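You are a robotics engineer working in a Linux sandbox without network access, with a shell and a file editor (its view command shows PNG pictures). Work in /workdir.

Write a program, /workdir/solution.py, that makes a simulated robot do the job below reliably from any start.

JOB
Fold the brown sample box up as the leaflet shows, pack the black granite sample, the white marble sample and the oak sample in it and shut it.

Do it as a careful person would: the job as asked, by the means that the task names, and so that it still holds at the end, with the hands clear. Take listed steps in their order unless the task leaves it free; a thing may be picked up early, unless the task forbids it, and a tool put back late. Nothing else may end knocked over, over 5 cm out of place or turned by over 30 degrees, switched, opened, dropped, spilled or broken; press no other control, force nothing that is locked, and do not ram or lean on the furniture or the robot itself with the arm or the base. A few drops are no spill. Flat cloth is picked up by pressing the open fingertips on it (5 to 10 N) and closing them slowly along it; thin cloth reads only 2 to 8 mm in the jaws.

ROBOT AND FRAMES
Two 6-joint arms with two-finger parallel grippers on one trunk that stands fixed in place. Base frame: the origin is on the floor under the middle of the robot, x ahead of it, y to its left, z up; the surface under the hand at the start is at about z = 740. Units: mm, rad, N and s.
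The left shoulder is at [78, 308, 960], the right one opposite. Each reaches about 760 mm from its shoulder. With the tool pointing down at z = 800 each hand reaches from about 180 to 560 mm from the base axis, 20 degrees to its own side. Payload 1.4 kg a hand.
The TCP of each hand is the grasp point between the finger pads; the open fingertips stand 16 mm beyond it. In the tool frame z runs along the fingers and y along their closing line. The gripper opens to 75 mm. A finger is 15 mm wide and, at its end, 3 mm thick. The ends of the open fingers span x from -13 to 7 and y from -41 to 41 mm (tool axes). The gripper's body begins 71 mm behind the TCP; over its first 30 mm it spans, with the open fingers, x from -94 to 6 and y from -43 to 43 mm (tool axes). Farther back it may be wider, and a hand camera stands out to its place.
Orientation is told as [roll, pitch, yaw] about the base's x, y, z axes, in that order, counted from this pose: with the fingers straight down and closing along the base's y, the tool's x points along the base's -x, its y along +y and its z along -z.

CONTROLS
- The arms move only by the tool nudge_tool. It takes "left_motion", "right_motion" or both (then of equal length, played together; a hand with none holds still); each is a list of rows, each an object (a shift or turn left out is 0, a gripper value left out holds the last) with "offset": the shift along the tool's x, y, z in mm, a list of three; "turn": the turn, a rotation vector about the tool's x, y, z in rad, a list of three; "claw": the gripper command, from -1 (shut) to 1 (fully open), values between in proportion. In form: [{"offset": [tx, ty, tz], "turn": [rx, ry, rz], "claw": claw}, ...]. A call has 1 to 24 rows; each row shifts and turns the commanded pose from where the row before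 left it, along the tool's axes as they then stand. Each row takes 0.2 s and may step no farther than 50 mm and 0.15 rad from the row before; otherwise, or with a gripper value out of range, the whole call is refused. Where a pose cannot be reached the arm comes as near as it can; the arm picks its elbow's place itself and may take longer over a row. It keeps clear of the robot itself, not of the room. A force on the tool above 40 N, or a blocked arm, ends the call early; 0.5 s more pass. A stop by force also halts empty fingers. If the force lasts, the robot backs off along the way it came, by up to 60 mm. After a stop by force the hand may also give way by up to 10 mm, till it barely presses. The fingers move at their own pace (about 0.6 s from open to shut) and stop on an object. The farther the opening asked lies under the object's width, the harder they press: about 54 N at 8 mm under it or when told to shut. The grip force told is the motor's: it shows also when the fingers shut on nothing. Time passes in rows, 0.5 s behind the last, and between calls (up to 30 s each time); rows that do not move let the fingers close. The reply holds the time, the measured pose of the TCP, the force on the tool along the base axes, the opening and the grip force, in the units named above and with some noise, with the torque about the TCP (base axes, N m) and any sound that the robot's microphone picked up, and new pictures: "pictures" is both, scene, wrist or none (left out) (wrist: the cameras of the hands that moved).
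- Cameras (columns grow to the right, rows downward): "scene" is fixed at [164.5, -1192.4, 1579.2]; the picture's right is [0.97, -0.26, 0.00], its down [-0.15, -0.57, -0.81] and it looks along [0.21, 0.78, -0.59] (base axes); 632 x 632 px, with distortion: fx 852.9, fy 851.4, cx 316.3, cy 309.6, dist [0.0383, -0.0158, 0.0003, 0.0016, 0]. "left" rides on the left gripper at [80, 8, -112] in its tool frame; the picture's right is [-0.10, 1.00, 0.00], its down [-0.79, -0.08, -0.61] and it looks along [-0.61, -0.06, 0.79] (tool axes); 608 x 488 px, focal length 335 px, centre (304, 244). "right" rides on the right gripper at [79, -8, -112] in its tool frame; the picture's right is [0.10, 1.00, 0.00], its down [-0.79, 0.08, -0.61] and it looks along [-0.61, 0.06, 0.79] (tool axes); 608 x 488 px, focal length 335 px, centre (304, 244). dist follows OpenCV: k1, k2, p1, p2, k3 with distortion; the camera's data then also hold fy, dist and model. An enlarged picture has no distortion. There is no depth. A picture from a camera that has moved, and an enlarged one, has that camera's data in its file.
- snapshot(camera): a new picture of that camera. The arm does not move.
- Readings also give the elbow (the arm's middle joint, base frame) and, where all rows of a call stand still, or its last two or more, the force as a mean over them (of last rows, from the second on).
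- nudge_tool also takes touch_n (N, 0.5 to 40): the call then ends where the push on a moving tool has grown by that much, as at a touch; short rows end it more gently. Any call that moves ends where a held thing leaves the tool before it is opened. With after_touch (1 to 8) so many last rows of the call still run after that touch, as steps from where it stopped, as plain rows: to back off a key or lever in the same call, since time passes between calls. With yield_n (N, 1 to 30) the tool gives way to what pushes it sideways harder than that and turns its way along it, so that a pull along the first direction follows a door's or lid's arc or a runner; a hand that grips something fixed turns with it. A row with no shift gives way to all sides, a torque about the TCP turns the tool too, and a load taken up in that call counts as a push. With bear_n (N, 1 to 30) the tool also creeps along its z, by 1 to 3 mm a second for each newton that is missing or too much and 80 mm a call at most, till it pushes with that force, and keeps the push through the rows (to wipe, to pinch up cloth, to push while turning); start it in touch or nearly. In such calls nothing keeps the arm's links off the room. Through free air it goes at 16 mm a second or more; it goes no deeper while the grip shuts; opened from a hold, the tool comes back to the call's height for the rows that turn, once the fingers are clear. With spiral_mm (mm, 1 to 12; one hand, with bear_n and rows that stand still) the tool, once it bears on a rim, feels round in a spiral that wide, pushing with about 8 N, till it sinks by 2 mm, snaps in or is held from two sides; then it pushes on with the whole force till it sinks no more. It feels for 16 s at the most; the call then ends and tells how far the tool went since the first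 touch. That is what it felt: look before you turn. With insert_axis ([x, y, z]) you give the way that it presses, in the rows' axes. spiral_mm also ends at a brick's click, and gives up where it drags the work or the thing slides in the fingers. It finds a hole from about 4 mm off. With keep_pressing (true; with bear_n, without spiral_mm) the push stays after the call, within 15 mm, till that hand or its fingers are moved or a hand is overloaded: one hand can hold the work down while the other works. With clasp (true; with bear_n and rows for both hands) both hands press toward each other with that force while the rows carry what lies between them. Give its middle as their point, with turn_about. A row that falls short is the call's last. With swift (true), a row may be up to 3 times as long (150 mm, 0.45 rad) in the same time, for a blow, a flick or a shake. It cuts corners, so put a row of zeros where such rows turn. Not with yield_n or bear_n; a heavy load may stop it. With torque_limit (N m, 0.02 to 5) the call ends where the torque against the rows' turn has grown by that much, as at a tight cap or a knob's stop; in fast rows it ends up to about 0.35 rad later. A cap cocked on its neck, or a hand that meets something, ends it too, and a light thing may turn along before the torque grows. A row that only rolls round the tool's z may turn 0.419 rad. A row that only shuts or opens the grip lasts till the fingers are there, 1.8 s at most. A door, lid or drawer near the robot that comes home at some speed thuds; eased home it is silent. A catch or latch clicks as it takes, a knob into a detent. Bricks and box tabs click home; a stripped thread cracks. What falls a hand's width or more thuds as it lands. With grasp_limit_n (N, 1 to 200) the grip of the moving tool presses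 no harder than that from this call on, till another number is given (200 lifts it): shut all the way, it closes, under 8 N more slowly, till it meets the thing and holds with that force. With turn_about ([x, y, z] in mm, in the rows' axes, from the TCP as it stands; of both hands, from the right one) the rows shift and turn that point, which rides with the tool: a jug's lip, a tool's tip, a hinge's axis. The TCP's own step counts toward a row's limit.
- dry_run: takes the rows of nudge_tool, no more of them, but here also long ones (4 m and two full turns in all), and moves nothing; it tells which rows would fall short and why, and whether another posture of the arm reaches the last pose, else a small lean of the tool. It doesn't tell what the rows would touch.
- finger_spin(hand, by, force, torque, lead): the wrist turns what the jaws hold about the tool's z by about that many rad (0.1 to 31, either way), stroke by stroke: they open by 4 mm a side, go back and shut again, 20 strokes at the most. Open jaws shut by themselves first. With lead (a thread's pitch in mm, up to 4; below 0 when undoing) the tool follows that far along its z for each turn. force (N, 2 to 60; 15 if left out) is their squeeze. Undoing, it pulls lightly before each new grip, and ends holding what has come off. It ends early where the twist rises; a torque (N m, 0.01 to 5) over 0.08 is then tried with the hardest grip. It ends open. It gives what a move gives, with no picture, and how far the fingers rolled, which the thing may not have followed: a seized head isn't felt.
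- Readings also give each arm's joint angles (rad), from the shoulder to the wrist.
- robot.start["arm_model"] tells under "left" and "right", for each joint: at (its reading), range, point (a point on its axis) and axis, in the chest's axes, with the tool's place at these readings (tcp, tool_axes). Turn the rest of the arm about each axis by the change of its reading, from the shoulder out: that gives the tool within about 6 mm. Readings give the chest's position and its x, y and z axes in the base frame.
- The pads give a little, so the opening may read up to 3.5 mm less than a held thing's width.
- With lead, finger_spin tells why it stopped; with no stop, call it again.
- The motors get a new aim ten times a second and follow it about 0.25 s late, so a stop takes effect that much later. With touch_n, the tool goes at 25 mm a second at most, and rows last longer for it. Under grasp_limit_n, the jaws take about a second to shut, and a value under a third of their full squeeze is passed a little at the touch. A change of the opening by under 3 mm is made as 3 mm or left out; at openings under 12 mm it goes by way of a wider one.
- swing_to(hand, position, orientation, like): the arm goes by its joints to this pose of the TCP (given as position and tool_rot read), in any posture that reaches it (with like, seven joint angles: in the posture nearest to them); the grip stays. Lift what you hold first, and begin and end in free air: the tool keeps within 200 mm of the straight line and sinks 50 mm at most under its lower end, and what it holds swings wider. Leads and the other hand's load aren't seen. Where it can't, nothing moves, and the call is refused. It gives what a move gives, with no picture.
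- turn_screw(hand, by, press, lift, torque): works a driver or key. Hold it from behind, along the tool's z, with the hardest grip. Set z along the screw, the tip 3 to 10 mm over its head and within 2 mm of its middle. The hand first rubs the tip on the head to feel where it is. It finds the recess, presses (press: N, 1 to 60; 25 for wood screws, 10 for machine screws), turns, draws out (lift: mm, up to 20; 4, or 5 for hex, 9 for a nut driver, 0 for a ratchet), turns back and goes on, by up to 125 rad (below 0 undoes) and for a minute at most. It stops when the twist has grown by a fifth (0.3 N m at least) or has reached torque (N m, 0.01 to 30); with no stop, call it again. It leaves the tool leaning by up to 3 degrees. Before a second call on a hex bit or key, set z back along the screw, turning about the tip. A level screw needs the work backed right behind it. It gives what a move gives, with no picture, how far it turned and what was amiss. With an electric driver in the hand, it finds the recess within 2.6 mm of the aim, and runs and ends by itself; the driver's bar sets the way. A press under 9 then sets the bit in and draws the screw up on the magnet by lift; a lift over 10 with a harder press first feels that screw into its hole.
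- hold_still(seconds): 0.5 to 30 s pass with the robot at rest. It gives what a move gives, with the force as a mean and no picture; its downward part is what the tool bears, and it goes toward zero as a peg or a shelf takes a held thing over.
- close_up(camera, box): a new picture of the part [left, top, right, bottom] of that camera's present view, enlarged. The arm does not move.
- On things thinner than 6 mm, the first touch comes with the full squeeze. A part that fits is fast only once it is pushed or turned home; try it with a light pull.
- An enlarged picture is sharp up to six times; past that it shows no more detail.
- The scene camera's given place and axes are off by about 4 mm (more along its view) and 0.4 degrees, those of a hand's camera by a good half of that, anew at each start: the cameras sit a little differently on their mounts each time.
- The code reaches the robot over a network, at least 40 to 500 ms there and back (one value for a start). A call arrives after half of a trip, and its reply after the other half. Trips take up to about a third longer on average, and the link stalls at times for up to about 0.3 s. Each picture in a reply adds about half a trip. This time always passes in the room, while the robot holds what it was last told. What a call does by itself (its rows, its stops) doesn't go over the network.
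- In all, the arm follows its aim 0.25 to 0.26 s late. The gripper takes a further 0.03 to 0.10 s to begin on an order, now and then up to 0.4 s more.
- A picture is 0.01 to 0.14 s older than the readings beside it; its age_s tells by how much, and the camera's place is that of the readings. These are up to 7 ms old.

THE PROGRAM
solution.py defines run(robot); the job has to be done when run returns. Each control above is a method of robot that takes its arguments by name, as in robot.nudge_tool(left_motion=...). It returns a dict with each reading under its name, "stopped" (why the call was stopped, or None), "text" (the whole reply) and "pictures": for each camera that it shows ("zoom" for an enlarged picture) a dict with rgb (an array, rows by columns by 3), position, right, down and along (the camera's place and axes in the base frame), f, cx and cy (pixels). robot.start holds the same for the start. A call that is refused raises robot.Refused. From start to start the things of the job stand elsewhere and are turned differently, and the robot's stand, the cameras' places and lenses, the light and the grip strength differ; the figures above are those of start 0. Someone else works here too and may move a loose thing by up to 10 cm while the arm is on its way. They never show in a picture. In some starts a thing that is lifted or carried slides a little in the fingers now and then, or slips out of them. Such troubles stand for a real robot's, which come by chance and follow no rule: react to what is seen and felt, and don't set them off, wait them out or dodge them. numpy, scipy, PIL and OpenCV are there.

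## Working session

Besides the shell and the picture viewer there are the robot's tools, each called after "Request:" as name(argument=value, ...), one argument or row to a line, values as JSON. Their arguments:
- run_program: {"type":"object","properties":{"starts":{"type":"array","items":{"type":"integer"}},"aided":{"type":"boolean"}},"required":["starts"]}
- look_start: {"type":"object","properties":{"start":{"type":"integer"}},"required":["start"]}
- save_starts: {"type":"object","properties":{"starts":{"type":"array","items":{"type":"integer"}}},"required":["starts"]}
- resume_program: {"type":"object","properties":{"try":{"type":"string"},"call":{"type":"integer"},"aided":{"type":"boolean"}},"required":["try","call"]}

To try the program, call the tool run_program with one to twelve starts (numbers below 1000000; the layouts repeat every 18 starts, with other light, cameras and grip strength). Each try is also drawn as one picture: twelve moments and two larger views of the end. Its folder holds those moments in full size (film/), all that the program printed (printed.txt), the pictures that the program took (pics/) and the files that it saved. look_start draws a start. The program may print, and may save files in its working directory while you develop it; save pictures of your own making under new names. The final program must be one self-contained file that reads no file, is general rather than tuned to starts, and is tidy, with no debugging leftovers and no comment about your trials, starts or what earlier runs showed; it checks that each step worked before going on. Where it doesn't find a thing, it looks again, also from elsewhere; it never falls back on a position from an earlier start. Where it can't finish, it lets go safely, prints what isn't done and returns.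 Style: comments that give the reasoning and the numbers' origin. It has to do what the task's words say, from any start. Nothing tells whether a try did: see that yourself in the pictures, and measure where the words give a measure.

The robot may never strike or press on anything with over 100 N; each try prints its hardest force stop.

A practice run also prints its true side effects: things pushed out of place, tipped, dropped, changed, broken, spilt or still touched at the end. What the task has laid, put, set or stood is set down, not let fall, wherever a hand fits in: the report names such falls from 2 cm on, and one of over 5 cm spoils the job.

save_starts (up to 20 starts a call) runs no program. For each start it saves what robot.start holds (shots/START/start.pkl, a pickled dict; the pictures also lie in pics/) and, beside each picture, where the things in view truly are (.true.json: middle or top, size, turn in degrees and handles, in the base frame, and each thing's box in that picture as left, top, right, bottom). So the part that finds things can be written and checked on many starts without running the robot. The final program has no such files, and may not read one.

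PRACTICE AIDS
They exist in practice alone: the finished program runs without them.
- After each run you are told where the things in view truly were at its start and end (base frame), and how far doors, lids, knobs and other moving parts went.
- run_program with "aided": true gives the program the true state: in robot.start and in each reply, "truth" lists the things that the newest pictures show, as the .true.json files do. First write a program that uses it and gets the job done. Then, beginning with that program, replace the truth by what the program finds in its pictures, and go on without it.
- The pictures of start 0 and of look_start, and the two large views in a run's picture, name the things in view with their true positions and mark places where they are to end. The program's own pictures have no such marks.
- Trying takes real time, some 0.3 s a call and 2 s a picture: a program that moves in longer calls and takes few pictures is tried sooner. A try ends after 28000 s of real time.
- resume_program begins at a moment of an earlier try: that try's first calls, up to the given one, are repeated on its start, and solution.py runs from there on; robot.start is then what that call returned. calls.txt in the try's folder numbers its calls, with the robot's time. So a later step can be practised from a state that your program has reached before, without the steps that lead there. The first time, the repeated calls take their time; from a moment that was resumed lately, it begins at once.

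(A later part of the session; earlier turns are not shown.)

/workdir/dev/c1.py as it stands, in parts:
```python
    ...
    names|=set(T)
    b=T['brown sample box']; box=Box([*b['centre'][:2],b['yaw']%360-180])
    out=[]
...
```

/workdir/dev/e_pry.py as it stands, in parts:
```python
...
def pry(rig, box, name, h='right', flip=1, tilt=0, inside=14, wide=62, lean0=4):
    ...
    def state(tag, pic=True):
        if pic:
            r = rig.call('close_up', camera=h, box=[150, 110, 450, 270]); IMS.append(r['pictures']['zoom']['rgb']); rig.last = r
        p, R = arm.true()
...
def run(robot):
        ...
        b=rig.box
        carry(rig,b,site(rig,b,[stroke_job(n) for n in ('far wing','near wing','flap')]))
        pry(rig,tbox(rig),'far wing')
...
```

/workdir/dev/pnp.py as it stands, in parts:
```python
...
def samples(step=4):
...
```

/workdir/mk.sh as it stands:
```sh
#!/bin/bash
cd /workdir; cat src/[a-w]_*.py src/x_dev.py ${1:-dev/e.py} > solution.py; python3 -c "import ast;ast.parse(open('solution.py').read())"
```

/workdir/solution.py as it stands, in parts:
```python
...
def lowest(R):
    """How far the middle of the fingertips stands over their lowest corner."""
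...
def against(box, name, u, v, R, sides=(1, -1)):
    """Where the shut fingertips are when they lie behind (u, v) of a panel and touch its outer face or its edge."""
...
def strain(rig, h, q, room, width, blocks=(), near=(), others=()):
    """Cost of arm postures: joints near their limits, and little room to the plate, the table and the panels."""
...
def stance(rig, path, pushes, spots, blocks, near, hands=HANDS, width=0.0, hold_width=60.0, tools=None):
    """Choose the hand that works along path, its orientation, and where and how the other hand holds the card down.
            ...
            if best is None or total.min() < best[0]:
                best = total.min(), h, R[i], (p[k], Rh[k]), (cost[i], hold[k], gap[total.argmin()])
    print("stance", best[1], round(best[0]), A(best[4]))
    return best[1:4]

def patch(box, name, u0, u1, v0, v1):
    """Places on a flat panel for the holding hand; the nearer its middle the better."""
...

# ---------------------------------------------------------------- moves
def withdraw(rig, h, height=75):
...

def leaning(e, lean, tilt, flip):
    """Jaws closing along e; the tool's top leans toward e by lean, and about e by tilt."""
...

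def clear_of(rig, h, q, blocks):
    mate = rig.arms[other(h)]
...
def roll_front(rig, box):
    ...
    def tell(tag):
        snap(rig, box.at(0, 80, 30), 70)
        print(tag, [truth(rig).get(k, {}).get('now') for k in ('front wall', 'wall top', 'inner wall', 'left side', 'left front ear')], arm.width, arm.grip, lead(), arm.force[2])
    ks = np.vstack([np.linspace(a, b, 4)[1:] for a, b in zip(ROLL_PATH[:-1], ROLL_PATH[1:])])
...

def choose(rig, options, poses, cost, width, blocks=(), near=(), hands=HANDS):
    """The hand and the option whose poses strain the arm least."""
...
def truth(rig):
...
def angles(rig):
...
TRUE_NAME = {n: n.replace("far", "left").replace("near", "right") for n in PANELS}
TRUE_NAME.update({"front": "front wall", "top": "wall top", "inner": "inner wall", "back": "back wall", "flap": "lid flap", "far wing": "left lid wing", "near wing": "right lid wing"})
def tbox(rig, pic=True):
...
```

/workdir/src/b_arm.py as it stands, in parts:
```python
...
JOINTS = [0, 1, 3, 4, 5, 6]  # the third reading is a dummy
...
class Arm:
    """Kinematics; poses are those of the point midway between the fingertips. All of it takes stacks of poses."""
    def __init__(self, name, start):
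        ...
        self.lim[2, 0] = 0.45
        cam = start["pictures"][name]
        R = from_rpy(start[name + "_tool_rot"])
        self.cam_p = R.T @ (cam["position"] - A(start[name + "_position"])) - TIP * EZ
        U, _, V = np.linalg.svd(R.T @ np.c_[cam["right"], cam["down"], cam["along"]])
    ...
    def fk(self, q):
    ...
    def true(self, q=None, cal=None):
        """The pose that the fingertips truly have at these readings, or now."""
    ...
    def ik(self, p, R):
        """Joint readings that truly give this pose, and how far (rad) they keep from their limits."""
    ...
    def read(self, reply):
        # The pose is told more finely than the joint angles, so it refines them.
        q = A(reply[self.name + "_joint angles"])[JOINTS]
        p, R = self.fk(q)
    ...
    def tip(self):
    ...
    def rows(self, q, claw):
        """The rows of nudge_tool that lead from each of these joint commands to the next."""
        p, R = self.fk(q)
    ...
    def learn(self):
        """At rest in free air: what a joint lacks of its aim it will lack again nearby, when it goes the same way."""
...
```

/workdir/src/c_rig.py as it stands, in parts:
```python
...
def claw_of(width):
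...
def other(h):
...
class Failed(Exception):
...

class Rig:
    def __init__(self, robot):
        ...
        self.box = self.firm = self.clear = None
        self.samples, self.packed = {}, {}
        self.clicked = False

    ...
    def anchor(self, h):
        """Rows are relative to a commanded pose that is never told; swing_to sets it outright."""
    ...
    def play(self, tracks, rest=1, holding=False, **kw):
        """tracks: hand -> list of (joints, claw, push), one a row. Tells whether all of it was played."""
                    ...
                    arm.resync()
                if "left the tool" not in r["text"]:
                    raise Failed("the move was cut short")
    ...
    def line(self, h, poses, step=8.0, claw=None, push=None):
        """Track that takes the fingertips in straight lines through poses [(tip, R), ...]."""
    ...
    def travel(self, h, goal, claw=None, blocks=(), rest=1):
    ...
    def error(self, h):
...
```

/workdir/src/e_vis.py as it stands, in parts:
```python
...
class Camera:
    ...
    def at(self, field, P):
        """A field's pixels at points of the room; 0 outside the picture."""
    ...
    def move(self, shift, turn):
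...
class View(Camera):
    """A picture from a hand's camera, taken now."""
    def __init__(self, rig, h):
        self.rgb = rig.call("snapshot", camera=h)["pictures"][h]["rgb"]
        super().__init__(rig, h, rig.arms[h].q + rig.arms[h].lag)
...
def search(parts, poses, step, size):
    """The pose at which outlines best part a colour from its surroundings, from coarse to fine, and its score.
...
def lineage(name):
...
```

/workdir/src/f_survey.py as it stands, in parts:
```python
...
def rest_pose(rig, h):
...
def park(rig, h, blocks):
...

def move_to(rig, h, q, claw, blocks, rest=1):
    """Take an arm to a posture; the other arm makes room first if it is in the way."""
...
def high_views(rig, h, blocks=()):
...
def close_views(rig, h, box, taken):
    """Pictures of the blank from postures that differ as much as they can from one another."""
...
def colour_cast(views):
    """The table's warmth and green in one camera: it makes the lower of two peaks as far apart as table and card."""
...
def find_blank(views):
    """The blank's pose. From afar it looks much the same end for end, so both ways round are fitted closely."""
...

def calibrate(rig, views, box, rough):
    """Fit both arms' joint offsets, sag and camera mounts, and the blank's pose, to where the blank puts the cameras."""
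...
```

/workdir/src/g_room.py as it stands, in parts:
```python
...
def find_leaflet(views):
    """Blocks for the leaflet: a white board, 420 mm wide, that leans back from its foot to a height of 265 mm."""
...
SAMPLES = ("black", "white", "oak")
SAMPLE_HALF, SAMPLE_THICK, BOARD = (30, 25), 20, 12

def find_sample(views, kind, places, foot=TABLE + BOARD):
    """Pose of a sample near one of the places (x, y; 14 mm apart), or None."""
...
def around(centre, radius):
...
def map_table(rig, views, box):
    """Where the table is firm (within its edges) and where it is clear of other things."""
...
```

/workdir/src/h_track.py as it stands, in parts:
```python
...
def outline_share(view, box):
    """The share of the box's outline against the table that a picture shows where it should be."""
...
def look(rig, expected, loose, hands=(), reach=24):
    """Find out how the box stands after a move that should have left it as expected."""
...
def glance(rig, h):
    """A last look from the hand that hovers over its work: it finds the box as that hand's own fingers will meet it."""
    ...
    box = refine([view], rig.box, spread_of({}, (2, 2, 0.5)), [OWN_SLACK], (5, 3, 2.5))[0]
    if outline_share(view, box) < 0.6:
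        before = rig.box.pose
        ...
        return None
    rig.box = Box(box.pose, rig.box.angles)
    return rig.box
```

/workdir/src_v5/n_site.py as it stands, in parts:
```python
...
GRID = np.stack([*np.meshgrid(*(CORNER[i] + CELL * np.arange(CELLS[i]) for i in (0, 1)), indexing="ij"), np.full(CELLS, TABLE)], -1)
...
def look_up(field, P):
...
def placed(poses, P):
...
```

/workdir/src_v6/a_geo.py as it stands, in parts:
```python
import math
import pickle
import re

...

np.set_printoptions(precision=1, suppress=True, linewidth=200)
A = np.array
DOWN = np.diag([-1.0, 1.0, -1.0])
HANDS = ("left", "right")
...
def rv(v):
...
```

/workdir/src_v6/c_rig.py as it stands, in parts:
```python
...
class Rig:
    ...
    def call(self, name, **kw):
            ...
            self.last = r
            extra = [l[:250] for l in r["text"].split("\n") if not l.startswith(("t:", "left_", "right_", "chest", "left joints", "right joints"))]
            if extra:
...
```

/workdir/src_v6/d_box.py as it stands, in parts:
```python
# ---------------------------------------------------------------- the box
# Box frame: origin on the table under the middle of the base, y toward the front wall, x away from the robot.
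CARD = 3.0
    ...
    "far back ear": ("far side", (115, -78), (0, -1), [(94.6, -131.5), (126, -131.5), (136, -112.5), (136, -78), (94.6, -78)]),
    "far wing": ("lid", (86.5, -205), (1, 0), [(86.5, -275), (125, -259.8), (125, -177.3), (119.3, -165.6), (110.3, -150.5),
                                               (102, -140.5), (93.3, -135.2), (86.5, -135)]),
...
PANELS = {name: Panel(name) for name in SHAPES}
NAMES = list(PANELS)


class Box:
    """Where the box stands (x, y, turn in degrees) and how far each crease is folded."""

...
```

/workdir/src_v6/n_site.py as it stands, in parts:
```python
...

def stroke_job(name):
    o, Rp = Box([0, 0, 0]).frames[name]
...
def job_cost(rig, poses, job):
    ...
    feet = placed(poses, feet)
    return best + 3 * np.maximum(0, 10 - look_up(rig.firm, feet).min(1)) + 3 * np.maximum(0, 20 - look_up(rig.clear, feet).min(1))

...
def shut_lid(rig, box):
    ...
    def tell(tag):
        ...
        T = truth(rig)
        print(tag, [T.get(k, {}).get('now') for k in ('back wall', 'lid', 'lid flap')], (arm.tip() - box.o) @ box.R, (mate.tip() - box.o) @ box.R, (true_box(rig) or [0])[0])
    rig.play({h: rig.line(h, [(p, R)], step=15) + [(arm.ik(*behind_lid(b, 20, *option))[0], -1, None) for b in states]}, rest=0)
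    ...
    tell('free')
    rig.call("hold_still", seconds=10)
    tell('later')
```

```bash
cd /workdir && cat > dev/ed.py <<'E'
def sub(f,a,b,n=1):
    f='/workdir/src/'+[g for g in __import__('os').listdir('/workdir/src') if g.startswith(f+'_')][0]
    s=open(f).read(); assert a in s,(f,a[:60]); open(f,'w').write(s.replace(a,b,n))
def cut(f,a,b,new):
    """replace from a up to (not incl.) b; b None = end of the def/class starting at a"""
    import re
    f='/workdir/src/'+[g for g in __import__('os').listdir('/workdir/src') if g.startswith(f+'_')][0]
    s=open(f).read(); i=s.index(a)
    if b is None:
        m=re.search(r'\n\n\n',s[i:]); j=i+m.start()+1 if m else len(s)
    else: j=s.index(b,i)
    open(f,'w').write(s[:i]+new+s[j:])
E
python3 - <<'E'
exec(open('/workdir/dev/ed.py').read())
cut('h','    if outline_share(view, box) < 0.6:','    rig.box = Box(box.pose','''    if outline_share(view, box) < 0.6 and not rig.rechecked:
        before = rig.box.pose
        rig.rechecked = np.linalg.norm((look(rig, rig.box, {}, [h], 120).pose - before) * [1, 1, 3]) < 6
        raise Moved
    rig.rechecked = False
''')
sub('c','self.clicked = False','self.clicked = self.rechecked = False')
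sub('c','class Rig:','class Moved(Exception):\n    pass\n\n\nclass Rig:')
sub('m','    print("stance", best[1], round(best[0]), A(best[4]))\n    return best[1:4]','    return best')
sub('m','(p[k], Rh[k]), (cost[i], hold[k], gap[total.argmin()])','(p[k], Rh[k])')
s=open('/workdir/src/m_moves.py').read()
choose=s[s.index('def choose('):].rstrip()+'\n'
lean=s[s.index('def leaning('):s.index('def clear_of(')]
head=s[:s.index('# ---------------------------------------------------------------- moves')]
open('/workdir/src/k_stance.py','w').write(head+lean+choose)
s=open('/workdir/src/n_site.py').read()
open('/workdir/src/l_site.py','w').write('\n\n'+s[:s.index('def stroke_job')])
E
rm src/n_site.py
cat >> src/l_site.py <<'E'
def job(hands, table, own, feet):
    """What a job costs for a stack of poses of the box. table: for each way to do it, the tool's poses in the box's frame."""
    def cost(rig, poses):
        p = placed(poses, A([[p for p, R in row] for row in table]))
        R = np.einsum("bij,okjl->bokil", rots(EZ, poses[:, 2]), A([[R for p, R in row] for row in table]))
        best = np.full(len(poses), 500.0)
        for h in hands:
            q, room = rig.arms[h].ik(p, R)
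            rough = own + 400 * np.maximum(0, 0.2 - room).max(-1)
            fair = np.nonzero(rough < np.minimum(70, rough.min(1, keepdims=True) + 15))
            np.minimum.at(best, fair[0], own[fair[1]] + strain(rig, h, q[fair], room[fair], 70).max(-1))
        return best + 3 * np.maximum(0, 15 - look_up(rig.firm, placed(poses, feet)).min(1))
    return cost


def stroke_job(name):
    o, Rp = Box([0, 0, 0]).frames[name]
    e = Rp[:, 0]
    options = [(v, tilt, flip) for v in (-15, 15) for tilt in (-10, 0, 10) for flip in (1, -1)]
    table = [[(o + v * Rp[:, 1] - 20 * e + flip * R[:, 1] * w / 2 + 2 * EZ, R)
              for R, w in ((leaning(e, 4, tilt, flip), 75), (leaning(e, -42, tilt, flip), 50))] for v, tilt, flip in options]
    return job(HANDS, table, A([0.9 * abs(tilt) for v, tilt, flip in options]), A([o - 35 * e, o - 10 * e]))


def pack_job():
    options = [(tilt * flip, flip) for tilt in (0, -20) for flip in (1, -1)]
    table = [[(A([*place, TABLE + z]), leaning(EY, 0, *o)) for place, z in zip(PLACES, (10, 80, 80))] for o in options]
    return job(["left"], table, A([0.5 * abs(tilt) for tilt, flip in options]), A([[0, 0, TABLE]]))


def both_hands(middle):
    def cost(rig, poses):
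        return (((poses - middle) / [12, 30, 6]) ** 2).sum(1)
    return cost


def site(rig, box, job, later, turn):
    """The pose of the box, not far from its present one, from which a job (and if cheaply, the later ones) is best done."""
    d = pose_grid(range(-180, 181, 20), range(-360, 361, 30), np.arange(-90, 91, 7.5) if turn else [0])
    effort = np.linalg.norm(d * [1, 1, 3], axis=1)
    cost, poses = 0.03 * effort + 8 * (effort > 0), box.pose + d
    edge = footprint(Box([0, 0, 0], box.angles))
    now = look_up(rig.clear, placed(box.pose[None], edge)).min()
    for t in (1, 0.75, 0.5, 0.25):
        way = placed(box.pose + t * (poses - box.pose), edge)
        cost = cost + 3 * np.maximum(0, 50 - look_up(rig.firm, way.mean(1)))
        cost = cost + 2 * np.maximum(0, (20 if t == 1 else min(now, 8)) - look_up(rig.clear, way).min(1)) * (poses != box.pose).any(1)
        poses, cost = poses[cost < cost.min() + 60], cost[cost < cost.min() + 60]
    for weight, limit, each in [(1, 500, job)] + [(0.3, 30, each) for each in later]:
        cost = cost + weight * np.minimum(each(rig, poses), limit)
        keep = np.argsort(cost)[:600]
        poses, cost = poses[keep], cost[keep]
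    return poses[0]
E
cat > src/m_moves.py <<'E'


# ---------------------------------------------------------------- small moves
def withdraw(rig, h, height=75):
    """Straight up, till the fingertips are over the walls; at the end of the arm's reach the tool tips outward."""
    arm = rig.arms[h]
    p, R = arm.true(arm.aim)
    if p[2] < TABLE + height - 5:
        rig.play({h: rig.line(h, [(p + 4 * EZ, R)], step=4) + rig.line(h, [above(arm, p, R, TABLE + height - p[2])], step=15)}, rest=0)


def above(arm, p, R, lift):
    Rs = rots(unit(cross(p - arm.base, EZ)), np.arange(0, 40, 2.0)) @ R
    room = arm.ik(p + lift * EZ, Rs)[1]
    return p + lift * EZ, Rs[np.argmax(room >= min(0.04, room.max()))]


def reach(rig, goals, blocks):
    """Bring the hands, one after the other, to goals {hand: (tip, R, claw)}."""
    for h, (p, R, claw) in goals.items():
        arm = rig.arms[h]
        q = arm.ik(*above(arm, p, R, 0))[0]
        move_to(rig, h, q, claw, blocks, stay=h != next(iter(goals)))
        if np.linalg.norm(rig.error(h)) > 6:
            rig.anchor(h)
            rig.play({h: [(q, claw, None)]})


def touch(rig, h, p, R):
    """Set the fingertips down on what lies at p. A push given before they are down would swing the soft wrist aside."""
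    arm = rig.arms[h]
    rig.play({h: rig.line(h, [(p + 10 * EZ, R), (p + 7 * EZ, R)], step=15)})
    arm.learn()
    rig.play({h: [(arm.ik(p + k * EZ, R)[0], arm.claw, None) for k in (5, 2.5, 0, -2, -4)]})
    return arm.true()


def hold_down(rig, h, p, R, force=16):
    arm = rig.arms[h]
    p, R = touch(rig, h, p, R)
    rig.play({h: [(arm.ik(p - 1.2 * f * EZ, R)[0], arm.claw, -f * force * EZ) for f in (0.3, 0.7, 1)]}, rest=0)


def clear_of(rig, h, q, blocks):
    if rig.gap(h, q, 75, fixed=False).min() < 25:
        park(rig, other(h), blocks)


def drag(rig, goal):
    """Slide the flat blank along with the fingertips on it."""
    box, way = rig.box, np.r_[goal[:2] - rig.box.pose[:2], 0]

    def pose(t, x, turn, tilt):
        R = Rz(turn) @ Ry(tilt) @ DOWN
        return box.at(x, -40, CARD + lowest(R)) + t * way, R
    options = pose_grid((-30, 0, 30), range(0, 360, 30), (-20, 0, 20))
    cost, h, option, q = choose(rig, options, lambda *o: [pose(0, *o), pose(1, *o)], lambda x, turn, tilt: 0.2 * abs(x) + 0.5 * abs(tilt), 60)
    arm = rig.arms[h]
    p, R = pose(0, *option)
    clear_of(rig, h, q, box.blocks())
    reach(rig, {h: (p + 70 * EZ, R, claw_of(60))}, box.blocks())
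    glance(rig, h)
    hold_down(rig, h, p, R, 7)
    p, R = arm.true(arm.aim)
    rig.play({h: rig.line(h, [(p + way - 2 * EZ, R)], step=10, push=7 * (0.3 * unit(way) - EZ))})
    rig.play({h: [(arm.ik(*arm.true())[0], arm.claw, -7 * EZ)]})
    withdraw(rig, h)
    look(rig, Box(goal, box.angles), {}, [h], 48)


def carry(rig, goal):
    """Take the box by a wall that stands and slide it to the goal."""
    box = rig.box
    walls = [name for name in (*SIDES, "front") if box.angles[name] > 65]
    if not walls:
        return drag(rig, goal)

    def pose(t, wall, v, tilt, flip):
        b = Box(box.pose + t * (goal - box.pose), box.angles)
        return b.on(wall, 20, v, 3.5 * (wall == "front")), leaning(unit(b.frames[wall][1][:, 2] * [1, 1, 0]), box.angles[wall] - 90, tilt, flip)
    options = [(wall, v, tilt * flip, flip) for wall in walls for v in (-30, 30) for tilt in (-20, 0) for flip in (1, -1)]
    cost, h, option, q = choose(rig, options, lambda *o: [pose(t, *o) for t in (0, 0.5, 1)], lambda wall, v, tilt, flip: 0.3 * abs(tilt), 45,
                                near=box.blocks())
    arm = rig.arms[h]
    p, R = pose(0, *option)
    clear_of(rig, h, q, box.blocks())
    reach(rig, {h: (p + 55 * EZ, R, claw_of(40))}, box.blocks())
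    box = glance(rig, h)
    rig.play({h: rig.line(h, [pose(0, *option)], step=15)}, rest=0)
    rig.play({h: [(arm.aim, -1, None)]}, rest=8, grasp_limit_n=10)
    n = math.ceil(np.linalg.norm((goal - box.pose) * [1, 1, 4]) / 16)
    rig.play({h: [(arm.ik(*pose(t, *option))[0], -1, None) for t in np.linspace(0, 1, n + 1)[1:]]})
    rig.play({h: [(arm.aim, claw_of(40), None)]}, grasp_limit_n=200)
    withdraw(rig, h)
    wall = option[0]
    look(rig, Box(goal, box.angles), {} if rig.clicked else {wall: (box.angles[wall] - 15, box.angles[wall] + 9)}, [h])


# ---------------------------------------------------------------- folding
def stroke(rig, name, top, dwell):
    box, panel = rig.box, PANELS[name]
    L = panel.length + (name == "top") * PANELS["inner"].length
    rest = max(0, box.angles[name] + (name == "top") * box.angles["inner"])
    flat = rest < 9
    edge = L * cosd(rest) + 1.5 * sind(rest)
    inside = min(68 - edge, 16 if flat else 35)
    wide = min(inside + edge + (7 if flat else 14), 75)
    lean0 = 2.7 if flat else 2

    def crease():
        o, Rp = box.folded(dict.fromkeys(lineage(name), 0)).frames[name]
        return o, Rp[:, 0], Rp[:, 1]

    def pose(v, lean, tilt, flip):
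        R = leaning(e, lean, tilt, flip)
        return o + v * along - inside * e + flip * R[:, 1] * wide / 2 + (1.5 + 6.4 * abs(R[2, 0])) * EZ, R
    o, e, along = crease()
    cost, h, (v, tilt, flip, end), q = choose(
        rig, pose_grid((-15, 0, 15), range(-25, 26, 5), (1, -1), (-44, -39, -34)),
        lambda v, tilt, flip, end: [pose(v, lean, tilt, flip) for lean in (lean0, end)],
        lambda v, tilt, flip, end: 0.1 * abs(v) + 0.9 * abs(tilt) + 2 * (44 + end), wide, box.blocks([name, *lineage(name)]))
    arm = rig.arms[h]

    def row(lean, width, claw, press, share=1.0, pull=0.0, deep=0.0):
        R = rv(cross(EZ, e) * math.radians(lean)) @ R0
        half = flip * R[:, 1] * width / 2
        return arm.ik(heel + half - deep * EZ, R)[0], claw_of(claw), np.r_[-press * EZ - pull * e, cross(half, share * press * EZ)]
    p, R = pose(v, lean0, tilt, flip)
    clear_of(rig, h, q, box.blocks())
    reach(rig, {h: (p + 72 * EZ, R, claw_of(wide))}, box.blocks())
    box = glance(rig, h)
    o, e, along = crease()
    p, R0 = touch(rig, h, *pose(v, lean0, tilt, flip))
    heel = p - flip * R0[:, 1] * arm.width / 2
    if flat:
        rig.play({h: [row(0, arm.width, 0 if t == 1 else wide, 20 * t, 0.5, deep=1.2 * t) for t in (0.3, 0.7, 1)]}, rest=8, grasp_limit_n=13)
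    else:
        rig.play({h: [row(0, w, 0, 15 * t, deep=1.2 * t) for w, t in zip(np.linspace(wide, inside + edge, 4), (0.3, 0.7, 1, 1))]}, rest=6, grasp_limit_n=7)
    p, R0 = arm.true()
    heel, w = p - flip * R0[:, 1] * arm.width / 2, arm.width
    d, turn = max(0, w - edge) if rest < 50 else (o - heel) @ e, end - lean0
    slope = math.degrees(math.atan2(L * sind(rest), w))

    def width_at(lean):
        return (d * cosd(slope - lean) + math.sqrt(max(0, L * L - (d * sind(slope - lean)) ** 2))) * cosd(slope) + w - d - edge
    last = max(5, d * cosd(end) + L * cosd(top + end) + 2 if top + end <= 90 else (d * sind(top) + 3) / sind(top + end))
    if rest >= 50:
        rig.play({h: [row(lean, x, last, 17, 1, 1) for lean, x in zip(np.linspace(0, turn, 9), np.linspace(w, last, 9))]})
    elif w > edge - 6:
        rig.play({h: [row(lean, width_at(lean), last, 20 if flat else 17, 1, 0 if flat else 3.5) for lean in np.linspace(0, turn, 10)]},
                 rest=3)
    else:
        turn = 0
    if turn and last + 7 < arm.width < L - 8 and not flat:
        rig.play({h: [row(turn, x, last, f) for x, f in zip(np.linspace(arm.width, last, 5), (3, 7, 11, 15, 15))]}, grasp_limit_n=15)
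    if turn and arm.width < L - 8 and not flat:
        rig.call("hold_still", seconds=dwell)
    rig.play({h: [row(turn, x, x, 10) for x in np.linspace(arm.width, wide, 4)[1:]] + [row(lean, wide, wide, 4) for lean in np.linspace(turn, 0, 4)[1:]]},
             rest=0, grasp_limit_n=200)
    withdraw(rig, h)
    if name == "top":
        look(rig, box.folded({"top": 8, "inner": 8}), {"top": (0, 33), "inner": (0, 33)}, [h])
    else:
        look(rig, box.folded({name: min(85, 2 * rest + 15)}), {name: (0, min(111, 3 * rest + 60))}, [h])


def fold_ear(rig, name):
    box, panel, top = rig.box, PANELS[name], 158
    side, start = panel.parent, box.angles[name]
    v = -6 * np.sign(box.frames[name][1][2, 1])

    def sweep(first, last, n):
        return [box.folded({name: a}) for a in np.linspace(first, last, n)]

    def out(b):
        return panel.length - np.interp(b.angles[name], [0, 60], [7, 17])
    few = sweep(start, top, 5)
    cost, h, R, (ph, Rh) = stance(rig, [box.on(name, out(box), v, -25) + 45 * EZ] + [b.on(name, out(b), v, -8) for b in few],
                                  [b.frames[name][1][:, 2] for b in few],
                                  patch(box, "front", -20, 80, -50, 50) if "back" in name else patch(box, "lid", 0, 120, -60, 60),
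                                  box.blocks([name, side]), box.blocks() + few[-1].blocks())
    arm = rig.arms[h]

    def behind():
        return against(box, name, out(box), v, R) - 12 * unit(box.frames[name][1][:, 2] * [1, 1, 0])
    reach(rig, {other(h): (ph + 70 * EZ, Rh, claw_of(60)), h: (behind() + 50 * EZ, R, -1)}, box.blocks())
    box = glance(rig, h)
    hold_down(rig, other(h), ph, Rh, 10)
    rig.play({h: rig.line(h, [(behind(), R)], step=15) + [(arm.ik(against(b, name, out(b), v, R), R)[0], -1, 0.6 * b.frames[name][1][:, 2])
                                                          for b in sweep(start, top, math.ceil((top - start) / 11) + 1)]}, rest=12)
    rig.play({h: [(arm.ik(against(b, name, out(b), v, R), R)[0], -1, None) for b in sweep(top, 65, 5)]}, rest=0)
    withdraw(rig, h)
    if all(box.angles[ear] > 60 for ear in EARS if PANELS[ear].parent == side and ear != name):
        v = 0.7 * (box.frames[name][0] - box.frames[side][0]) @ box.frames[side][1][:, 1]
        away, home = (against(box.folded({side: a}), side, 36, v, R) for a in (50, 96))
        rig.play({h: rig.line(h, [(away + 45 * EZ, R), (away, R)], step=20)
                  + [(arm.ik(away + t * (home - away), R)[0], -1, None) for t in (.3, .6, .8, 1, 1, 1, .7, .4)]}, rest=0)
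        withdraw(rig, h)
    withdraw(rig, other(h))
    look(rig, box.folded({name: 85}), {side: (63, 90), name: (0, 120)}, HANDS)


# y and z of the leading fingertip, opening, outward lean, push along y and z
ROLL_PATH = A([(188, 5, 0, 38, 0, 0), (170, 7, 0, 38, -1, 0), (164, 25, 0, 38, -.5, 1), (154, 45, 0, 38, -.7, 1),
               (136, 65, 40, 30, -1, .7), (111, 79, 60, 20, -1, 0), (84, 83, 60, 10, -1, 0), (62, 78, 60, 0, -1, -.5),
               (50, 65, 55, 0, 0, -1.5), (47, 49, 50, 0, 0, -2), (50, 36, 46, 0, 1, -2.5), (58, 26, 36, 0, 2, -2)], float)
PALM = A([-88, 0, -87.0])


def roll_front(rig):
    box = rig.box

    def pose(y, z, width, lean, tilt, flip):
        Y = box.R[:, 1]
        R = leaning(Y, lean, tilt, flip)
        return box.at(0, y, z) + flip * R[:, 1] * width / 2 + 48 * cross(Y * flip, -EZ), R
    options = [(tilt, flip) for tilt in range(-20, 21, 5) for flip in (1, -1)]
    table = [[pose(*k[:4], *o) for k in ROLL_PATH[::2]] + [pose(72, 20, 12, 0, 28 * o[1], o[1])] for o in options]
    ps, Rs = A([[p for p, R in row] for row in table]), A([[R for p, R in row] for row in table])
    cost, h, R, (ph, Rh) = stance(rig, ps, None, patch(box, "base", -110, -20, -20, 20),
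                                  [], box.blocks(["inner"]), width=55, tools=(Rs, A([0.5 * abs(t) for t, f in options])))
    tilt, flip = option = options[np.abs(Rs - R).sum((1, 2, 3)).argmin()]
    arm = rig.arms[h]
    first, R = pose(*ROLL_PATH[0, :4], *option)
    reach(rig, {other(h): (ph + 70 * EZ, Rh, claw_of(60)), h: (first + 65 * EZ, R, -1)}, box.blocks())
    box = glance(rig, h)
    Y = box.R[:, 1]
    hold_down(rig, other(h), ph, Rh)
    first, R = pose(*ROLL_PATH[0, :4], *option)
    rig.play({h: rig.line(h, [(first + 25 * EZ + 8 * Y, R), (first + 2 * EZ + 4 * Y, R)], step=15)})
    arm.learn()

    def height():
        return arm.tip()[2] - TABLE
    path = np.vstack([np.linspace(a, b, 4)[1:] for a, b in zip(ROLL_PATH[:-1], ROLL_PATH[1:])])
    rig.play({h: [(arm.ik(*pose(*k[:4], *option))[0], claw_of(k[2]), box.R @ [0, *k[4:]]) for k in path]}, rest=0)
    for f in (8, 11, 14, 16):
        z = height() - 6
        if z < 24:
            break
        y = np.interp(z, [25, 45], [58, 48])
        rig.play({h: [(arm.ik(*pose(y, z, 40, 0, *option))[0], claw_of(40), f * (-EZ + max(0, 45 - z) / 60 * Y))]}, rest=3)
    rig.play({h: [(arm.ik(*pose(68, z, 16, 0, t, flip))[0], claw_of(16), None)
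                  for z, t in [*np.linspace((height(), tilt), (24, 28 * flip), 6), (19, 28 * flip), (15, 28 * flip)]]})
    p, R = pose(73, height(), 10, 0, 28 * flip, flip)

    def press(f, width, rest):
        F = -f * (EZ + 0.1 * Y)
        push = np.r_[F, cross(R @ PALM, F)] if f else None
        rig.play({h: [(arm.ik(p + (F / 12 if f else 2 * EZ) * k, R)[0], claw_of(width), push) for k in (0.9, 1)]}, rest=rest)
    pinch = 9.0
    for attempt in range(7):
        press(0, pinch, 8)
        if arm.grip > 25:
            pinch += 0.3
        press(14, pinch, 3)
        press(25, pinch, 8)
        if rig.clicked:
            break
        press(25, 20, 20)
        press(0, 20, 2)
    rig.play({h: [(arm.aim, claw_of(34), arm.push)] * 3 + [(arm.aim, claw_of(34), None)]})
    withdraw(rig, h)
    withdraw(rig, other(h))
    if rig.clicked:
        look(rig, box.folded(LATCHED), {}, HANDS)
    else:
        look(rig, box, {"front": (0, 90), "top": (0, 90), "inner": (0, 120)}, HANDS)


def behind_lid(b, lean, tilt, flip, back=22):
    """Shut fingers on the lid's outer face, or hooked under its edge while it overhangs more than they lean."""
    Y = b.R[:, 1]
    R = leaning(-Y, np.interp(b.angles["back"] + b.angles["lid"], [50, 110], [38, lean]), tilt, flip)
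    corner = b.on("lid", PANELS["lid"].length, 0, -CARD / 2)
    hooked = corner + min(22, (corner[2] - TABLE - 6) / -R[2, 2]) * R[:, 2] + 6 * unit(-Y + (Y @ R[:, 2]) * R[:, 2])
    flat = b.on("lid", PANELS["lid"].length - back, 0, -CARD / 2 - 2)
    return (flat if back > 22 or (hooked - flat) @ b.frames["lid"][1][:, 2] > 0 else hooked), R


def raise_lid(rig):
    box = rig.box
    Y = box.R[:, 1]
    turns = ((0, 62), (0, 95), (25, 70), (55, 50))

    def grip(back, flap, tilt, flip):
        return box.folded({"back": back, "lid": 0, "flap": flap}).on("flap", 14), leaning(Y, back + flap - 90, tilt, flip)

    def lift(back, tilt, flip):
        return behind_lid(box.folded({"back": back, "lid": np.interp(back, [10, 90], [0, 20])}), 20, -tilt, -flip)
    options = [(tilt, flip) for tilt in (-20, -10, 0, 10, 20) for flip in (1, -1)]
    table = [[grip(*turn, *o) for turn in turns] + [lift(8, *o), lift(90, *o)] for o in options]
    ps, Rs = A([[p for p, R in row] for row in table]), A([[R for p, R in row] for row in table])
    cost, h, R, (ph, Rh) = stance(rig, ps, None, patch(box, "base", 0, 40, -30, 30), [], box.blocks(["flap"]), width=40,
                                  tools=(Rs, A([0.5 * abs(t) for t, f in options])))
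    option = options[np.abs(Rs - R).sum((1, 2, 3)).argmin()]
    arm = rig.arms[h]
    p, R = grip(*turns[0], *option)
    reach(rig, {other(h): (ph + 70 * EZ, Rh, claw_of(60)), h: (p - 22 * Y + 60 * EZ, R, claw_of(50))}, box.blocks())
    box = glance(rig, h)
    hold_down(rig, other(h), ph, Rh, 10)
    p, R = grip(*turns[0], *option)
    rig.play({h: rig.line(h, [(p - 22 * Y + 4 * EZ, R)], step=15)}, rest=0)
    rig.play({h: rig.line(h, [(p, R)], step=3, claw=-1)}, rest=4, grasp_limit_n=10)
    rig.play({h: rig.line(h, [grip(*turns[1], *option)], step=15)}, rest=8)
    rig.play({h: rig.line(h, [grip(*turn, *option) for turn in turns[2:]], step=15)}, rest=8)
    rig.play({h: rig.line(h, [grip(20, 50, *option)], step=25)}, rest=0)
    rig.play({h: [(arm.aim, claw_of(45), None)]}, grasp_limit_n=200)
    p, R = arm.true(arm.aim)
    p1, R1 = lift(8, *option)
    rig.play({h: rig.line(h, [(p - 40 * R[:, 2], R)], step=20)}, rest=0)
    rig.play({h: rig.line(h, [(p1 - 70 * Y + 50 * EZ, R1), (p1 - 40 * Y, R1)], step=25, claw=-1)
              + [(arm.ik(*lift(back, *option))[0], -1, None) for back in np.linspace(8, 90, 14)]}, rest=15)
    rig.play({h: [(arm.ik(*lift(back, *option))[0], -1, None) for back in (84, 71, 58, 46, 33)]}, rest=0)
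    p, R = arm.true(arm.aim)
    rig.go(h, p - 45 * Y + 10 * EZ, R, step=25, rest=0)
    withdraw(rig, other(h))
    look(rig, box.folded({"back": 40, "lid": 4, "flap": 50}), {"back": (0, 60), "lid": (0, 27), "flap": (24, 75)}, [other(h)])


def shut_lid(rig):
    box = rig.box
    Y, lid = box.R[:, 1], max(box.angles["lid"], 15)
    turns = [*np.linspace((box.angles["back"] - 8, box.angles["lid"]), (92, lid), 8), *np.linspace((92, lid), (90, 67), 12)[1:]]

    def on_lid(back, lid, *option):
        return behind_lid(box.folded({"back": back, "lid": lid}), 20, *option)

    def front(y, z, tilt, flip):
        R = leaning(Y, 17, tilt, flip)
        return box.at(0, y + 3, z + lowest(R)), R
    options = [(tilt, flip) for tilt in (-20, -10, 0, 10, 20) for flip in (1, -1)]
    cost, h, option, q = choose(rig, options, lambda *o: [on_lid(*turn, *o) for turn in turns[::6]] + [on_lid(90, 67, *o, 105)],
                                lambda tilt, flip: 0.3 * abs(tilt), 0, hands=["right"])
    cost, g, tuck, q = choose(rig, options, lambda *o: [front(125, 100, *o), front(65, 50, *o)], lambda tilt, flip: 0.3 * abs(tilt), 0, hands=["left"])
    arm, mate = rig.arms[h], rig.arms[g]
    p, R = on_lid(*turns[0], *option)
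    reach(rig, {g: (*front(130, 90, *tuck), -1), h: (p - 40 * Y + 20 * EZ, R, -1)}, box.blocks())
    box = glance(rig, g)
    rig.play({h: rig.line(h, [(p, R)], step=15) + [(arm.ik(*on_lid(*turn, *option))[0], -1, None) for turn in turns]}, rest=0)
    rig.play({h: rig.line(h, [on_lid(90, 67, *option, 105)], step=10), g: rig.line(g, [front(105, 78, *tuck)], step=10)})
    mate.learn()
    hold = [(arm.ik(*arm.true())[0], -1, Y - 2 * EZ)]
    rig.play({g: [(mate.ik(*front(y, np.interp(y, [66, 92], [62, 78]), *tuck))[0], -1, -Y * np.interp(y, [84, 92], [2, 0]))
                  for y in np.linspace(102, 66, 12)], h: hold})
    f = 2.0
    for attempt in range(4):
        lack = rig.error(g) @ Y
        if lack < 2:
            break
        f += min(0.15 * lack, 1.5)
        rig.play({g: [(mate.aim, -1, -f * Y)]}, rest=2)
    rig.play({g: [(mate.ik(*front(66, z, *tuck))[0], -1, -f * Y) for z in np.linspace(62, 50, 6)],
              h: [(arm.ik(*on_lid(90, 67 + 15 * t, *option, 105))[0], -1, (1 + t) * Y - (2 + 7 * t) * EZ) for t in np.linspace(0, 1, 9)]}, rest=2)
    rig.play({g: [(mate.ik(*front(y, z, *tuck))[0], -1, -t * f * Y) for y, z, t in ((70, 54, 0.6), (76, 58, 0.2), (88, 62, 0))]}, rest=3)
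    rig.go(g, *front(130, 90, *tuck), step=20)
    p, R = on_lid(90, 90, *option)
    rig.play({h: rig.line(h, [(arm.tip() + 15 * EZ, R), (p + 30 * EZ, R), (p - 2 * EZ, R)], step=12)}, rest=0)
    rig.play({h: [(arm.aim, -1, Y - 3 * EZ)]}, rest=20)
    withdraw(rig, h, 150)
    look(rig, box.folded({"back": 88, "lid": 90, "flap": 90}), {"lid": (30, 96), "back": (30, 93), "flap": (0, 105)}, HANDS)
E
cat > src/n_pack.py <<'E'


# ---------------------------------------------------------------- packing
PLACES = [(38, 24), (-38, 24), (0, -41)]


def seek_samples(rig, views, kinds):
    for kind in kinds:
        known = [pose for name, pose in rig.samples.items() if pose is not None]
        places = around(np.mean(known, axis=0), 280) if known else GRID[(rig.clear < 0) & (rig.firm > 0)][::2, :2]
        rig.samples[kind] = find_sample(views, kind, places)


def pack(rig, kind):
    box, place = rig.box, PLACES[SAMPLES.index(kind)]
    sample = rig.samples[kind]

    def poses(across, tilt, flip, end):
        R = leaning(Rz(sample[2] + 90 * across) @ EY, 0, tilt, flip)
        R1 = Rz(box.pose[2] + 180 * end - sample[2]) @ R
        p = A([*sample[:2], TABLE + BOARD + 5 + lowest(R)])
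        return [(p, R), (p + 70 * EZ, R), (box.at(*place, 80), R1), (box.at(*place, CARD + 5 + lowest(R)), R1)]
    options = [(across, tilt * flip, flip, end) for across in (0, 1) for tilt in range(-40, 11, 10) for flip in (1, -1) for end in (0, 1)]
    cost, h, option, q = choose(rig, options, poses, lambda across, tilt, flip, end: 25 * across + 0.5 * abs(tilt), 60, near=box.blocks())
    arm = rig.arms[h]
    clear_of(rig, h, q, box.blocks())
    reach(rig, {h: (*poses(*option)[1], 1)}, box.blocks())
    seen = rig.samples[kind] = find_sample([View(rig, h)], kind, around(sample, 112))
    if seen is None:
        raise Moved
    seen[2] -= 180 * round((seen[2] - sample[2]) / 180)
    if np.linalg.norm(seen - sample) > 20:
        raise Moved
    sample = seen
    take, high, over, put = poses(*option)
    rig.go(h, take[0] + 24 * EZ, take[1], step=15)
    arm.learn()
    rig.go(h, *take)
    rig.play({h: [(arm.aim, -1, None)]}, rest=3, grasp_limit_n=200)
    width = arm.width
    rig.play({h: rig.line(h, [high], step=20)}, rest=0)
    rig.travel(h, q[2], blocks=box.blocks())
    arm.learn()
    rig.play({h: rig.line(h, [(put[0] - 3 * EZ, put[1])], step=12)})
    rig.packed[kind] = arm.width > 40
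    rig.play({h: [(arm.aim, claw_of(width + 10), None)]})
    withdraw(rig, h)
E
cat > src/w_flow.py <<'E'


# ---------------------------------------------------------------- the job
def survey(rig):
    high = {h: high_views(rig, h) for h in HANDS[::-1]}
    for h, views in high.items():
        rig.arms[h].cast = colour_cast(views)
        for view in views:
            view.place()
    overview = high["left"] + high["right"]
    box, views = find_blank(overview), list(overview)
    if box is None:
        raise Failed("the blank isn't to be seen")
    for h in HANDS:
        views += close_views(rig, h, box, high[h])
    for rough in (True, False):
        box, fitting = calibrate(rig, views, box, rough)
    rig.box, rig.blocks = box, find_leaflet(views)
    map_table(rig, views, box)
    seek_samples(rig, overview, SAMPLES)


def open_steps(rig):
    """What is still to do, in the leaflet's order: (what, where it can be done, the move and its arguments)."""
    a, steps = rig.box.angles, []
    if not rig.clicked:
        for side in SIDES:
            ears_in = any(a[ear] > 30 for ear in EARS if PANELS[ear].parent == side)
            if not ears_in and a[side] < 78:
                steps.append((side, stroke_job(side), stroke, side, 160, 12))
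        steps += [(ear, both_hands([385, -30, 8]), fold_ear, ear) for ear in EARS if a[ear] < 76]
        if a["top"] + a["inner"] < 10:
            steps.append(("top", stroke_job("top"), stroke, "top", 90, 1))
        steps.append(("front wall", both_hands([385, -30, 8]), roll_front))
    if a["back"] < 20:
        steps += [(wing, stroke_job(wing), stroke, wing, 158, 8) for wing in WINGS if a[wing] < 82]
        if a["flap"] < 24:
            steps.append(("flap", stroke_job("flap"), stroke, "flap", 90, 1))
        steps.append(("back wall", both_hands([350, -10, 9]), raise_lid))
    steps += [(kind + " sample", pack_job(), pack, kind) for kind in SAMPLES if not rig.packed.get(kind)]
    if a["back"] + a["lid"] < 170:
        steps.append(("lid", both_hands([350, -10, 9]), shut_lid))
    return steps


def do_step(rig, steps):
    what, where, move, *arguments = steps[0]
    box = rig.box
    if where(rig, box.pose[None])[0] > 10 and rig.tries["to " + what] < 2 and box.angles["back"] < 20:
        goal = site(rig, box, where, [step[1] for step in steps[1:4]], max(box.angles.values()) > 65)
        if (goal != box.pose).any():
            rig.tries["to " + what] += 1
            return carry(rig, goal)
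    rig.tries[what] += 1
    move(rig, *arguments)


def let_go(rig):
    for h, arm in rig.arms.items():
        if arm.tip()[2] < TABLE + 70:
            rig.play({h: [(arm.ik(*arm.true())[0], claw_of(min(75, arm.width + 20)), None)]}, grasp_limit_n=200)
            withdraw(rig, h)


def work(rig):
    while steps := open_steps(rig):
        if rig.tries[steps[0][0]] >= (8 if steps[0][2] is stroke else 2):
            raise Failed(steps[0][0])
        try:
            do_step(rig, steps)
        except Moved:
            pass
        except Failed:
            let_go(rig)
            name = steps[0][0]
            look(rig, rig.box, {name: (0, 120)} if name in NAMES else {}, HANDS, 48)
E
python3 - <<'E'
exec(open('/workdir/dev/ed.py').read())
sub('d','NAMES = list(PANELS)\n','''NAMES = list(PANELS)
SIDES, WINGS = ("far side", "near side"), ("far wing", "near wing")
EARS = ("far back ear", "near back ear", "far front ear", "near front ear")
LATCHED = {"front": 89.4, "top": 88, "inner": 91.5, "far side": 89, "near side": 89, "far front ear": 90, "near front ear": 90}
''')
sub('c','self.samples, self.packed = {}, {}','self.samples, self.packed, self.tries = {}, {}, collections.Counter()')
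sub('a','import math\nimport pickle\n','import collections\nimport math\n')
sub('a','np.set_printoptions(precision=1, suppress=True, linewidth=200)\n','')
cut('f','def move_to(',None,'''def move_to(rig, h, q, claw, blocks, rest=1, stay=False):
    """Take an arm to a posture; the other arm makes room first if it is in the way, unless it is to stay."""
    withdraw(rig, h)
    if not stay and rig.gap(h, np.linspace(rig.arms[h].aim, q, 9)[2:], 75, fixed=False).min() < 15:
        if np.abs(rig.arms[other(h)].aim - rest_pose(rig, other(h))).max() > 0.1:
            park(rig, other(h), blocks)
    rig.travel(h, q, claw, blocks, rest)
''')
E
cat > src/x_dev.py <<'E'


# ---------------------------------------------------------------- dev helpers
import pickle, time, traceback, glob, os
np.set_printoptions(precision=1, suppress=True, linewidth=200)
TRUE_NAME = {n: n.replace("far", "left").replace("near", "right") for n in PANELS}
TRUE_NAME.update({"front": "front wall", "top": "wall top", "inner": "inner wall", "back": "back wall", "flap": "lid flap", "far wing": "left lid wing", "near wing": "right lid wing"})
ABBR = {n: "".join(w[0] for w in n.split()) if " " in n else n for n in PANELS}
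class Dev: calls = 0; truth = {}; t = 0; delta = np.zeros(3); assist = False; looks = 0; stop = None; shown = {}; fresh = set(); rig = None; watch = ()
def log(*a):
    with open("log.txt", "a") as f: print(*a, file=f)
def true_pose():
    b = Dev.truth.get("brown sample box")
    return None if b is None else A([*b["centre"][:2], b["yaw"] % 360 - 180])
def true_angles(fresh=True): return {n: Dev.truth[t]["now"] for n, t in TRUE_NAME.items() if t in (Dev.fresh if fresh else Dev.truth)}
def brief(d, lim=1.5): return " ".join("%s%.0f" % (ABBR[k], v) for k, v in d.items() if abs(v) > lim)
def take_truth(r):
    if r.get("truth"):
        T = {t["name"].replace("brown sample box ", ""): t for t in r["truth"]}
        Dev.truth.update(T); Dev.fresh = set(T)
_call = Rig.call
def call(self, name, **kw):
    Dev.calls += 1
    r = _call(self, name, **kw)
    take_truth(r); Dev.t = r.get("t", Dev.t)
    if name == "dry_run":
        if "short" in r["text"]: log("   ! dry", r["text"][:150])
    elif name not in ("snapshot", "close_up"):
        s = "     %d t%.0f %s" % (Dev.calls, Dev.t, "" if name == "nudge_tool" else name[:5])
        for h, arm in self.arms.items():
            if self.box is not None and (h + "_motion" in kw or name == "hold_still" and arm.push is not None):
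                p, R = arm.true(); b = self.box
                s += " %s(%.0f,%.0f,%.1f) e(%.0f,%.0f,%.0f) w%.1f g%.0f F%.0f" % (h[0], *(p - b.o) @ b.R, *self.error(h) @ b.R, arm.width, arm.grip, arm.force[2])
        now = true_angles()
        s += " " + brief({k: v for k, v in now.items() if abs(v - Dev.shown.get(k, 0)) > 1}, -1)
        Dev.shown.update({k: v for k, v in now.items() if abs(v - Dev.shown.get(k, 0)) > 1})
        if self.box is not None and "brown sample box" in Dev.fresh:
            d = true_pose() + Dev.delta - self.box.pose
            if np.abs(d).max() > 3 or Dev.truth["brown sample box"]["tilt"]: s += " box(%.0f,%.0f,%.0f)^%d" % (*(d @ self.box.R)[:2], d[2], Dev.truth["brown sample box"]["tilt"])
        extra = [l[:110] for l in r["text"].split("\n") if not l.startswith(("t:", "left_", "right_", "chest", "left joints", "right joints"))]
        log(s, *["SLIP" if "left the tool" in l else "! " + l for l in extra])
    return r
Rig.call = call
def dump(views):
    return [dict(h=v.arm.name, png=cv2.imencode('.png', v.rgb)[1], f=v.f, centre=v.centre, q=v.q, width=v.width, mate_q=v.mate_q, mate_width=v.mate_width) for v in views]
VIEWS = []
_vinit = View.__init__
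def vinit(self, rig, h): _vinit(self, rig, h); VIEWS.append(self); self.truth = true_angles(), true_pose() if "brown sample box" in Dev.fresh else None
View.__init__ = vinit
def keep(kind, rig, views, **kw):
    Dev.looks += 1
    ang = {k: v for view in views for k, v in view.truth[0].items()}
    pose = ([v.truth[1] + Dev.delta for v in views if v.truth[1] is not None] or [None])[-1]
    pickle.dump(dict(kind=kind, views=dump(views), cal={h: (a.cal, a.cast) for h, a in rig.arms.items()}, angles=ang, pose=pose, things=Dev.truth, **kw), open("v%04d_%s.pkl" % (Dev.calls, kind), "wb"))
    return ang, pose
def wrap(name):
    def deco(f):
        old = globals()[name]
        globals()[name] = lambda *a, **k: f(old, *a, **k)
    return deco
@wrap("look")
def _(old, rig, expected, loose, hands=(), *a, **k):
    n, t = len(VIEWS), time.process_time()
    box = old(rig, expected, loose, hands, *a, **k)
    views = VIEWS[n:]; del VIEWS[n:]
    ang, pose = keep("look", rig, views, expected=(expected.pose, expected.angles), loose=loose, got=(box.pose, box.angles))
    err = {k: box.angles[k] - v for k, v in ang.items()}
    log("  look", Dev.calls, "".join(v.arm.name[0] for v in views), [round(outline_share(v, box), 2).item() for v in views], box.pose, brief({k: box.angles[k] for k in loose}, -1),
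        "| err", None if pose is None else box.pose - pose, brief(err, 2.5), "cpu%.1f" % (time.process_time() - t))
    if Dev.assist:
        bad = pose is not None and np.abs((box.pose - pose) * [1, 1, 3]).max() > 8
        rig.box = Box(pose if bad else box.pose, box.angles | {k: v for k, v in ang.items() if abs(err[k]) > 3})
    return rig.box
@wrap("glance")
def _(old, rig, h):
    n, before = len(VIEWS), rig.box
    try: return old(rig, h)
    finally:
        view = VIEWS[n]; del VIEWS[n:]
        keep("glance", rig, [view], expected=(before.pose, before.angles))
        log("    glance", h[0], rig.box.pose - before.pose, round(outline_share(view, rig.box), 2))
@wrap("find_sample")
def _(old, views, kind, *a, **k):
    pose = old(views, kind, *a, **k)
    t = [t for n, t in Dev.truth.items() if n.startswith(kind)]
    if len(views) < 4: keep("sample", Dev.rig, views, sample=kind, args=a, kw=k)
    log("  sample", kind, pose, t and (t[0]["centre"], t[0]["yaw"] % 180))
    return pose
@wrap("calibrate")
def _(old, rig, views, box, rough):
    box, fitting = old(rig, views, box, rough)
    if true_pose() is not None: Dev.delta = box.pose - true_pose()
    log("  cal", len(views), "".join(v.arm.name[0] for v in fitting), box.pose, Dev.delta)
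    return box, fitting
@wrap("stance")
def _(old, *a, **k):
    r = old(*a, **k); log("    stance", r[1], round(r[0])); return r
@wrap("choose")
def _(old, *a, **k):
    r = old(*a, **k); log("    choose", r[1], round(r[0]), r[2]); return r
@wrap("site")
def _(old, rig, box, job, later, *a):
    r = old(rig, box, job, later, *a); log("  site", box.pose, r, [round(j(rig, p[None])[0]) for p in (box.pose, r) for j in [job]], [round(j(rig, r[None])[0]) for j in later]); return r
class Stop(BaseException): pass
@wrap("do_step")
def _(old, rig, steps):
    VIEWS.clear()
    d = {k: v for k, v in rig.__dict__.items() if k not in ("robot", "arms", "box")}
    pickle.dump((d, (rig.box.pose, rig.box.angles), {h: a.__dict__ for h, a in rig.arms.items()}, (Dev.calls, Dev.delta, Dev.truth)), open("c%04d.pkl" % Dev.calls, "wb"))
    log("STEP", steps[0][0], "call", Dev.calls, "t%.0f" % Dev.t)
    if Dev.stop and Dev.stop(steps[0][0]): raise Stop
    try: return old(rig, steps)
    except (Failed, Moved) as e: log("  FAILED", repr(e), [f.name for f in traceback.extract_tb(e.__traceback__) if f.name[0] not in "_<"]); raise
def load(robot, path):
    d, box, arms, (Dev.calls, Dev.delta, Dev.truth) = pickle.load(open(path, "rb"))
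    rig = Rig.__new__(Rig); rig.__dict__.update(d); rig.arms = {}
    for h, a in arms.items():
        rig.arms[h] = Arm.__new__(Arm); rig.arms[h].__dict__.update(a)
    rig.robot, rig.box = robot, Box(*box)
    return rig
def dev_run(robot, checkpoints=()):
    t = time.time(); take_truth(robot.start)
    try:
        if robot.start.get("t", 1) > 0:
            path = min(("/workdir/runs/%s/c%04d.pkl" % c for c in checkpoints), key=lambda p: mismatch(robot, p))
            Dev.rig = rig = load(robot, path)
        else:
            Dev.rig = rig = Rig(robot)
            try: survey(rig)
            finally: keep("survey", rig, VIEWS)
        work(rig)
        finish(rig)
        log("DONE"); print("DONE")
    except Stop: print("stopped")
    except Exception as e:
        log(traceback.format_exc()); print("ERROR", repr(e))
    log("END real %.0f sim %.0f cpu %.0f" % (time.time() - t, Dev.t, time.process_time()))
def mismatch(robot, path):
    arms = pickle.load(open(path, "rb"))[2]
    for h, pic in robot.start.get("pictures", {}).items():
        if h in arms:
            a = Arm.__new__(Arm); a.__dict__.update(arms[h]); p, R = a.fk(a.q)
            return np.linalg.norm(p + R @ a.cam_p - pic["position"])
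    return sum(np.abs(A(robot.start[h + "_joint angles"])[JOINTS] - arms[h]["q"]).sum() for h in HANDS)
E
cat >> src/w_flow.py <<'E'


def finish(rig):
    for h in HANDS:
        park(rig, h, rig.box.blocks())
E
cat > dev/e.py <<'E'
def run(robot):
    Dev.assist = True
    dev_run(robot)
E
./mk.sh && echo ok
```

```text
ok
```

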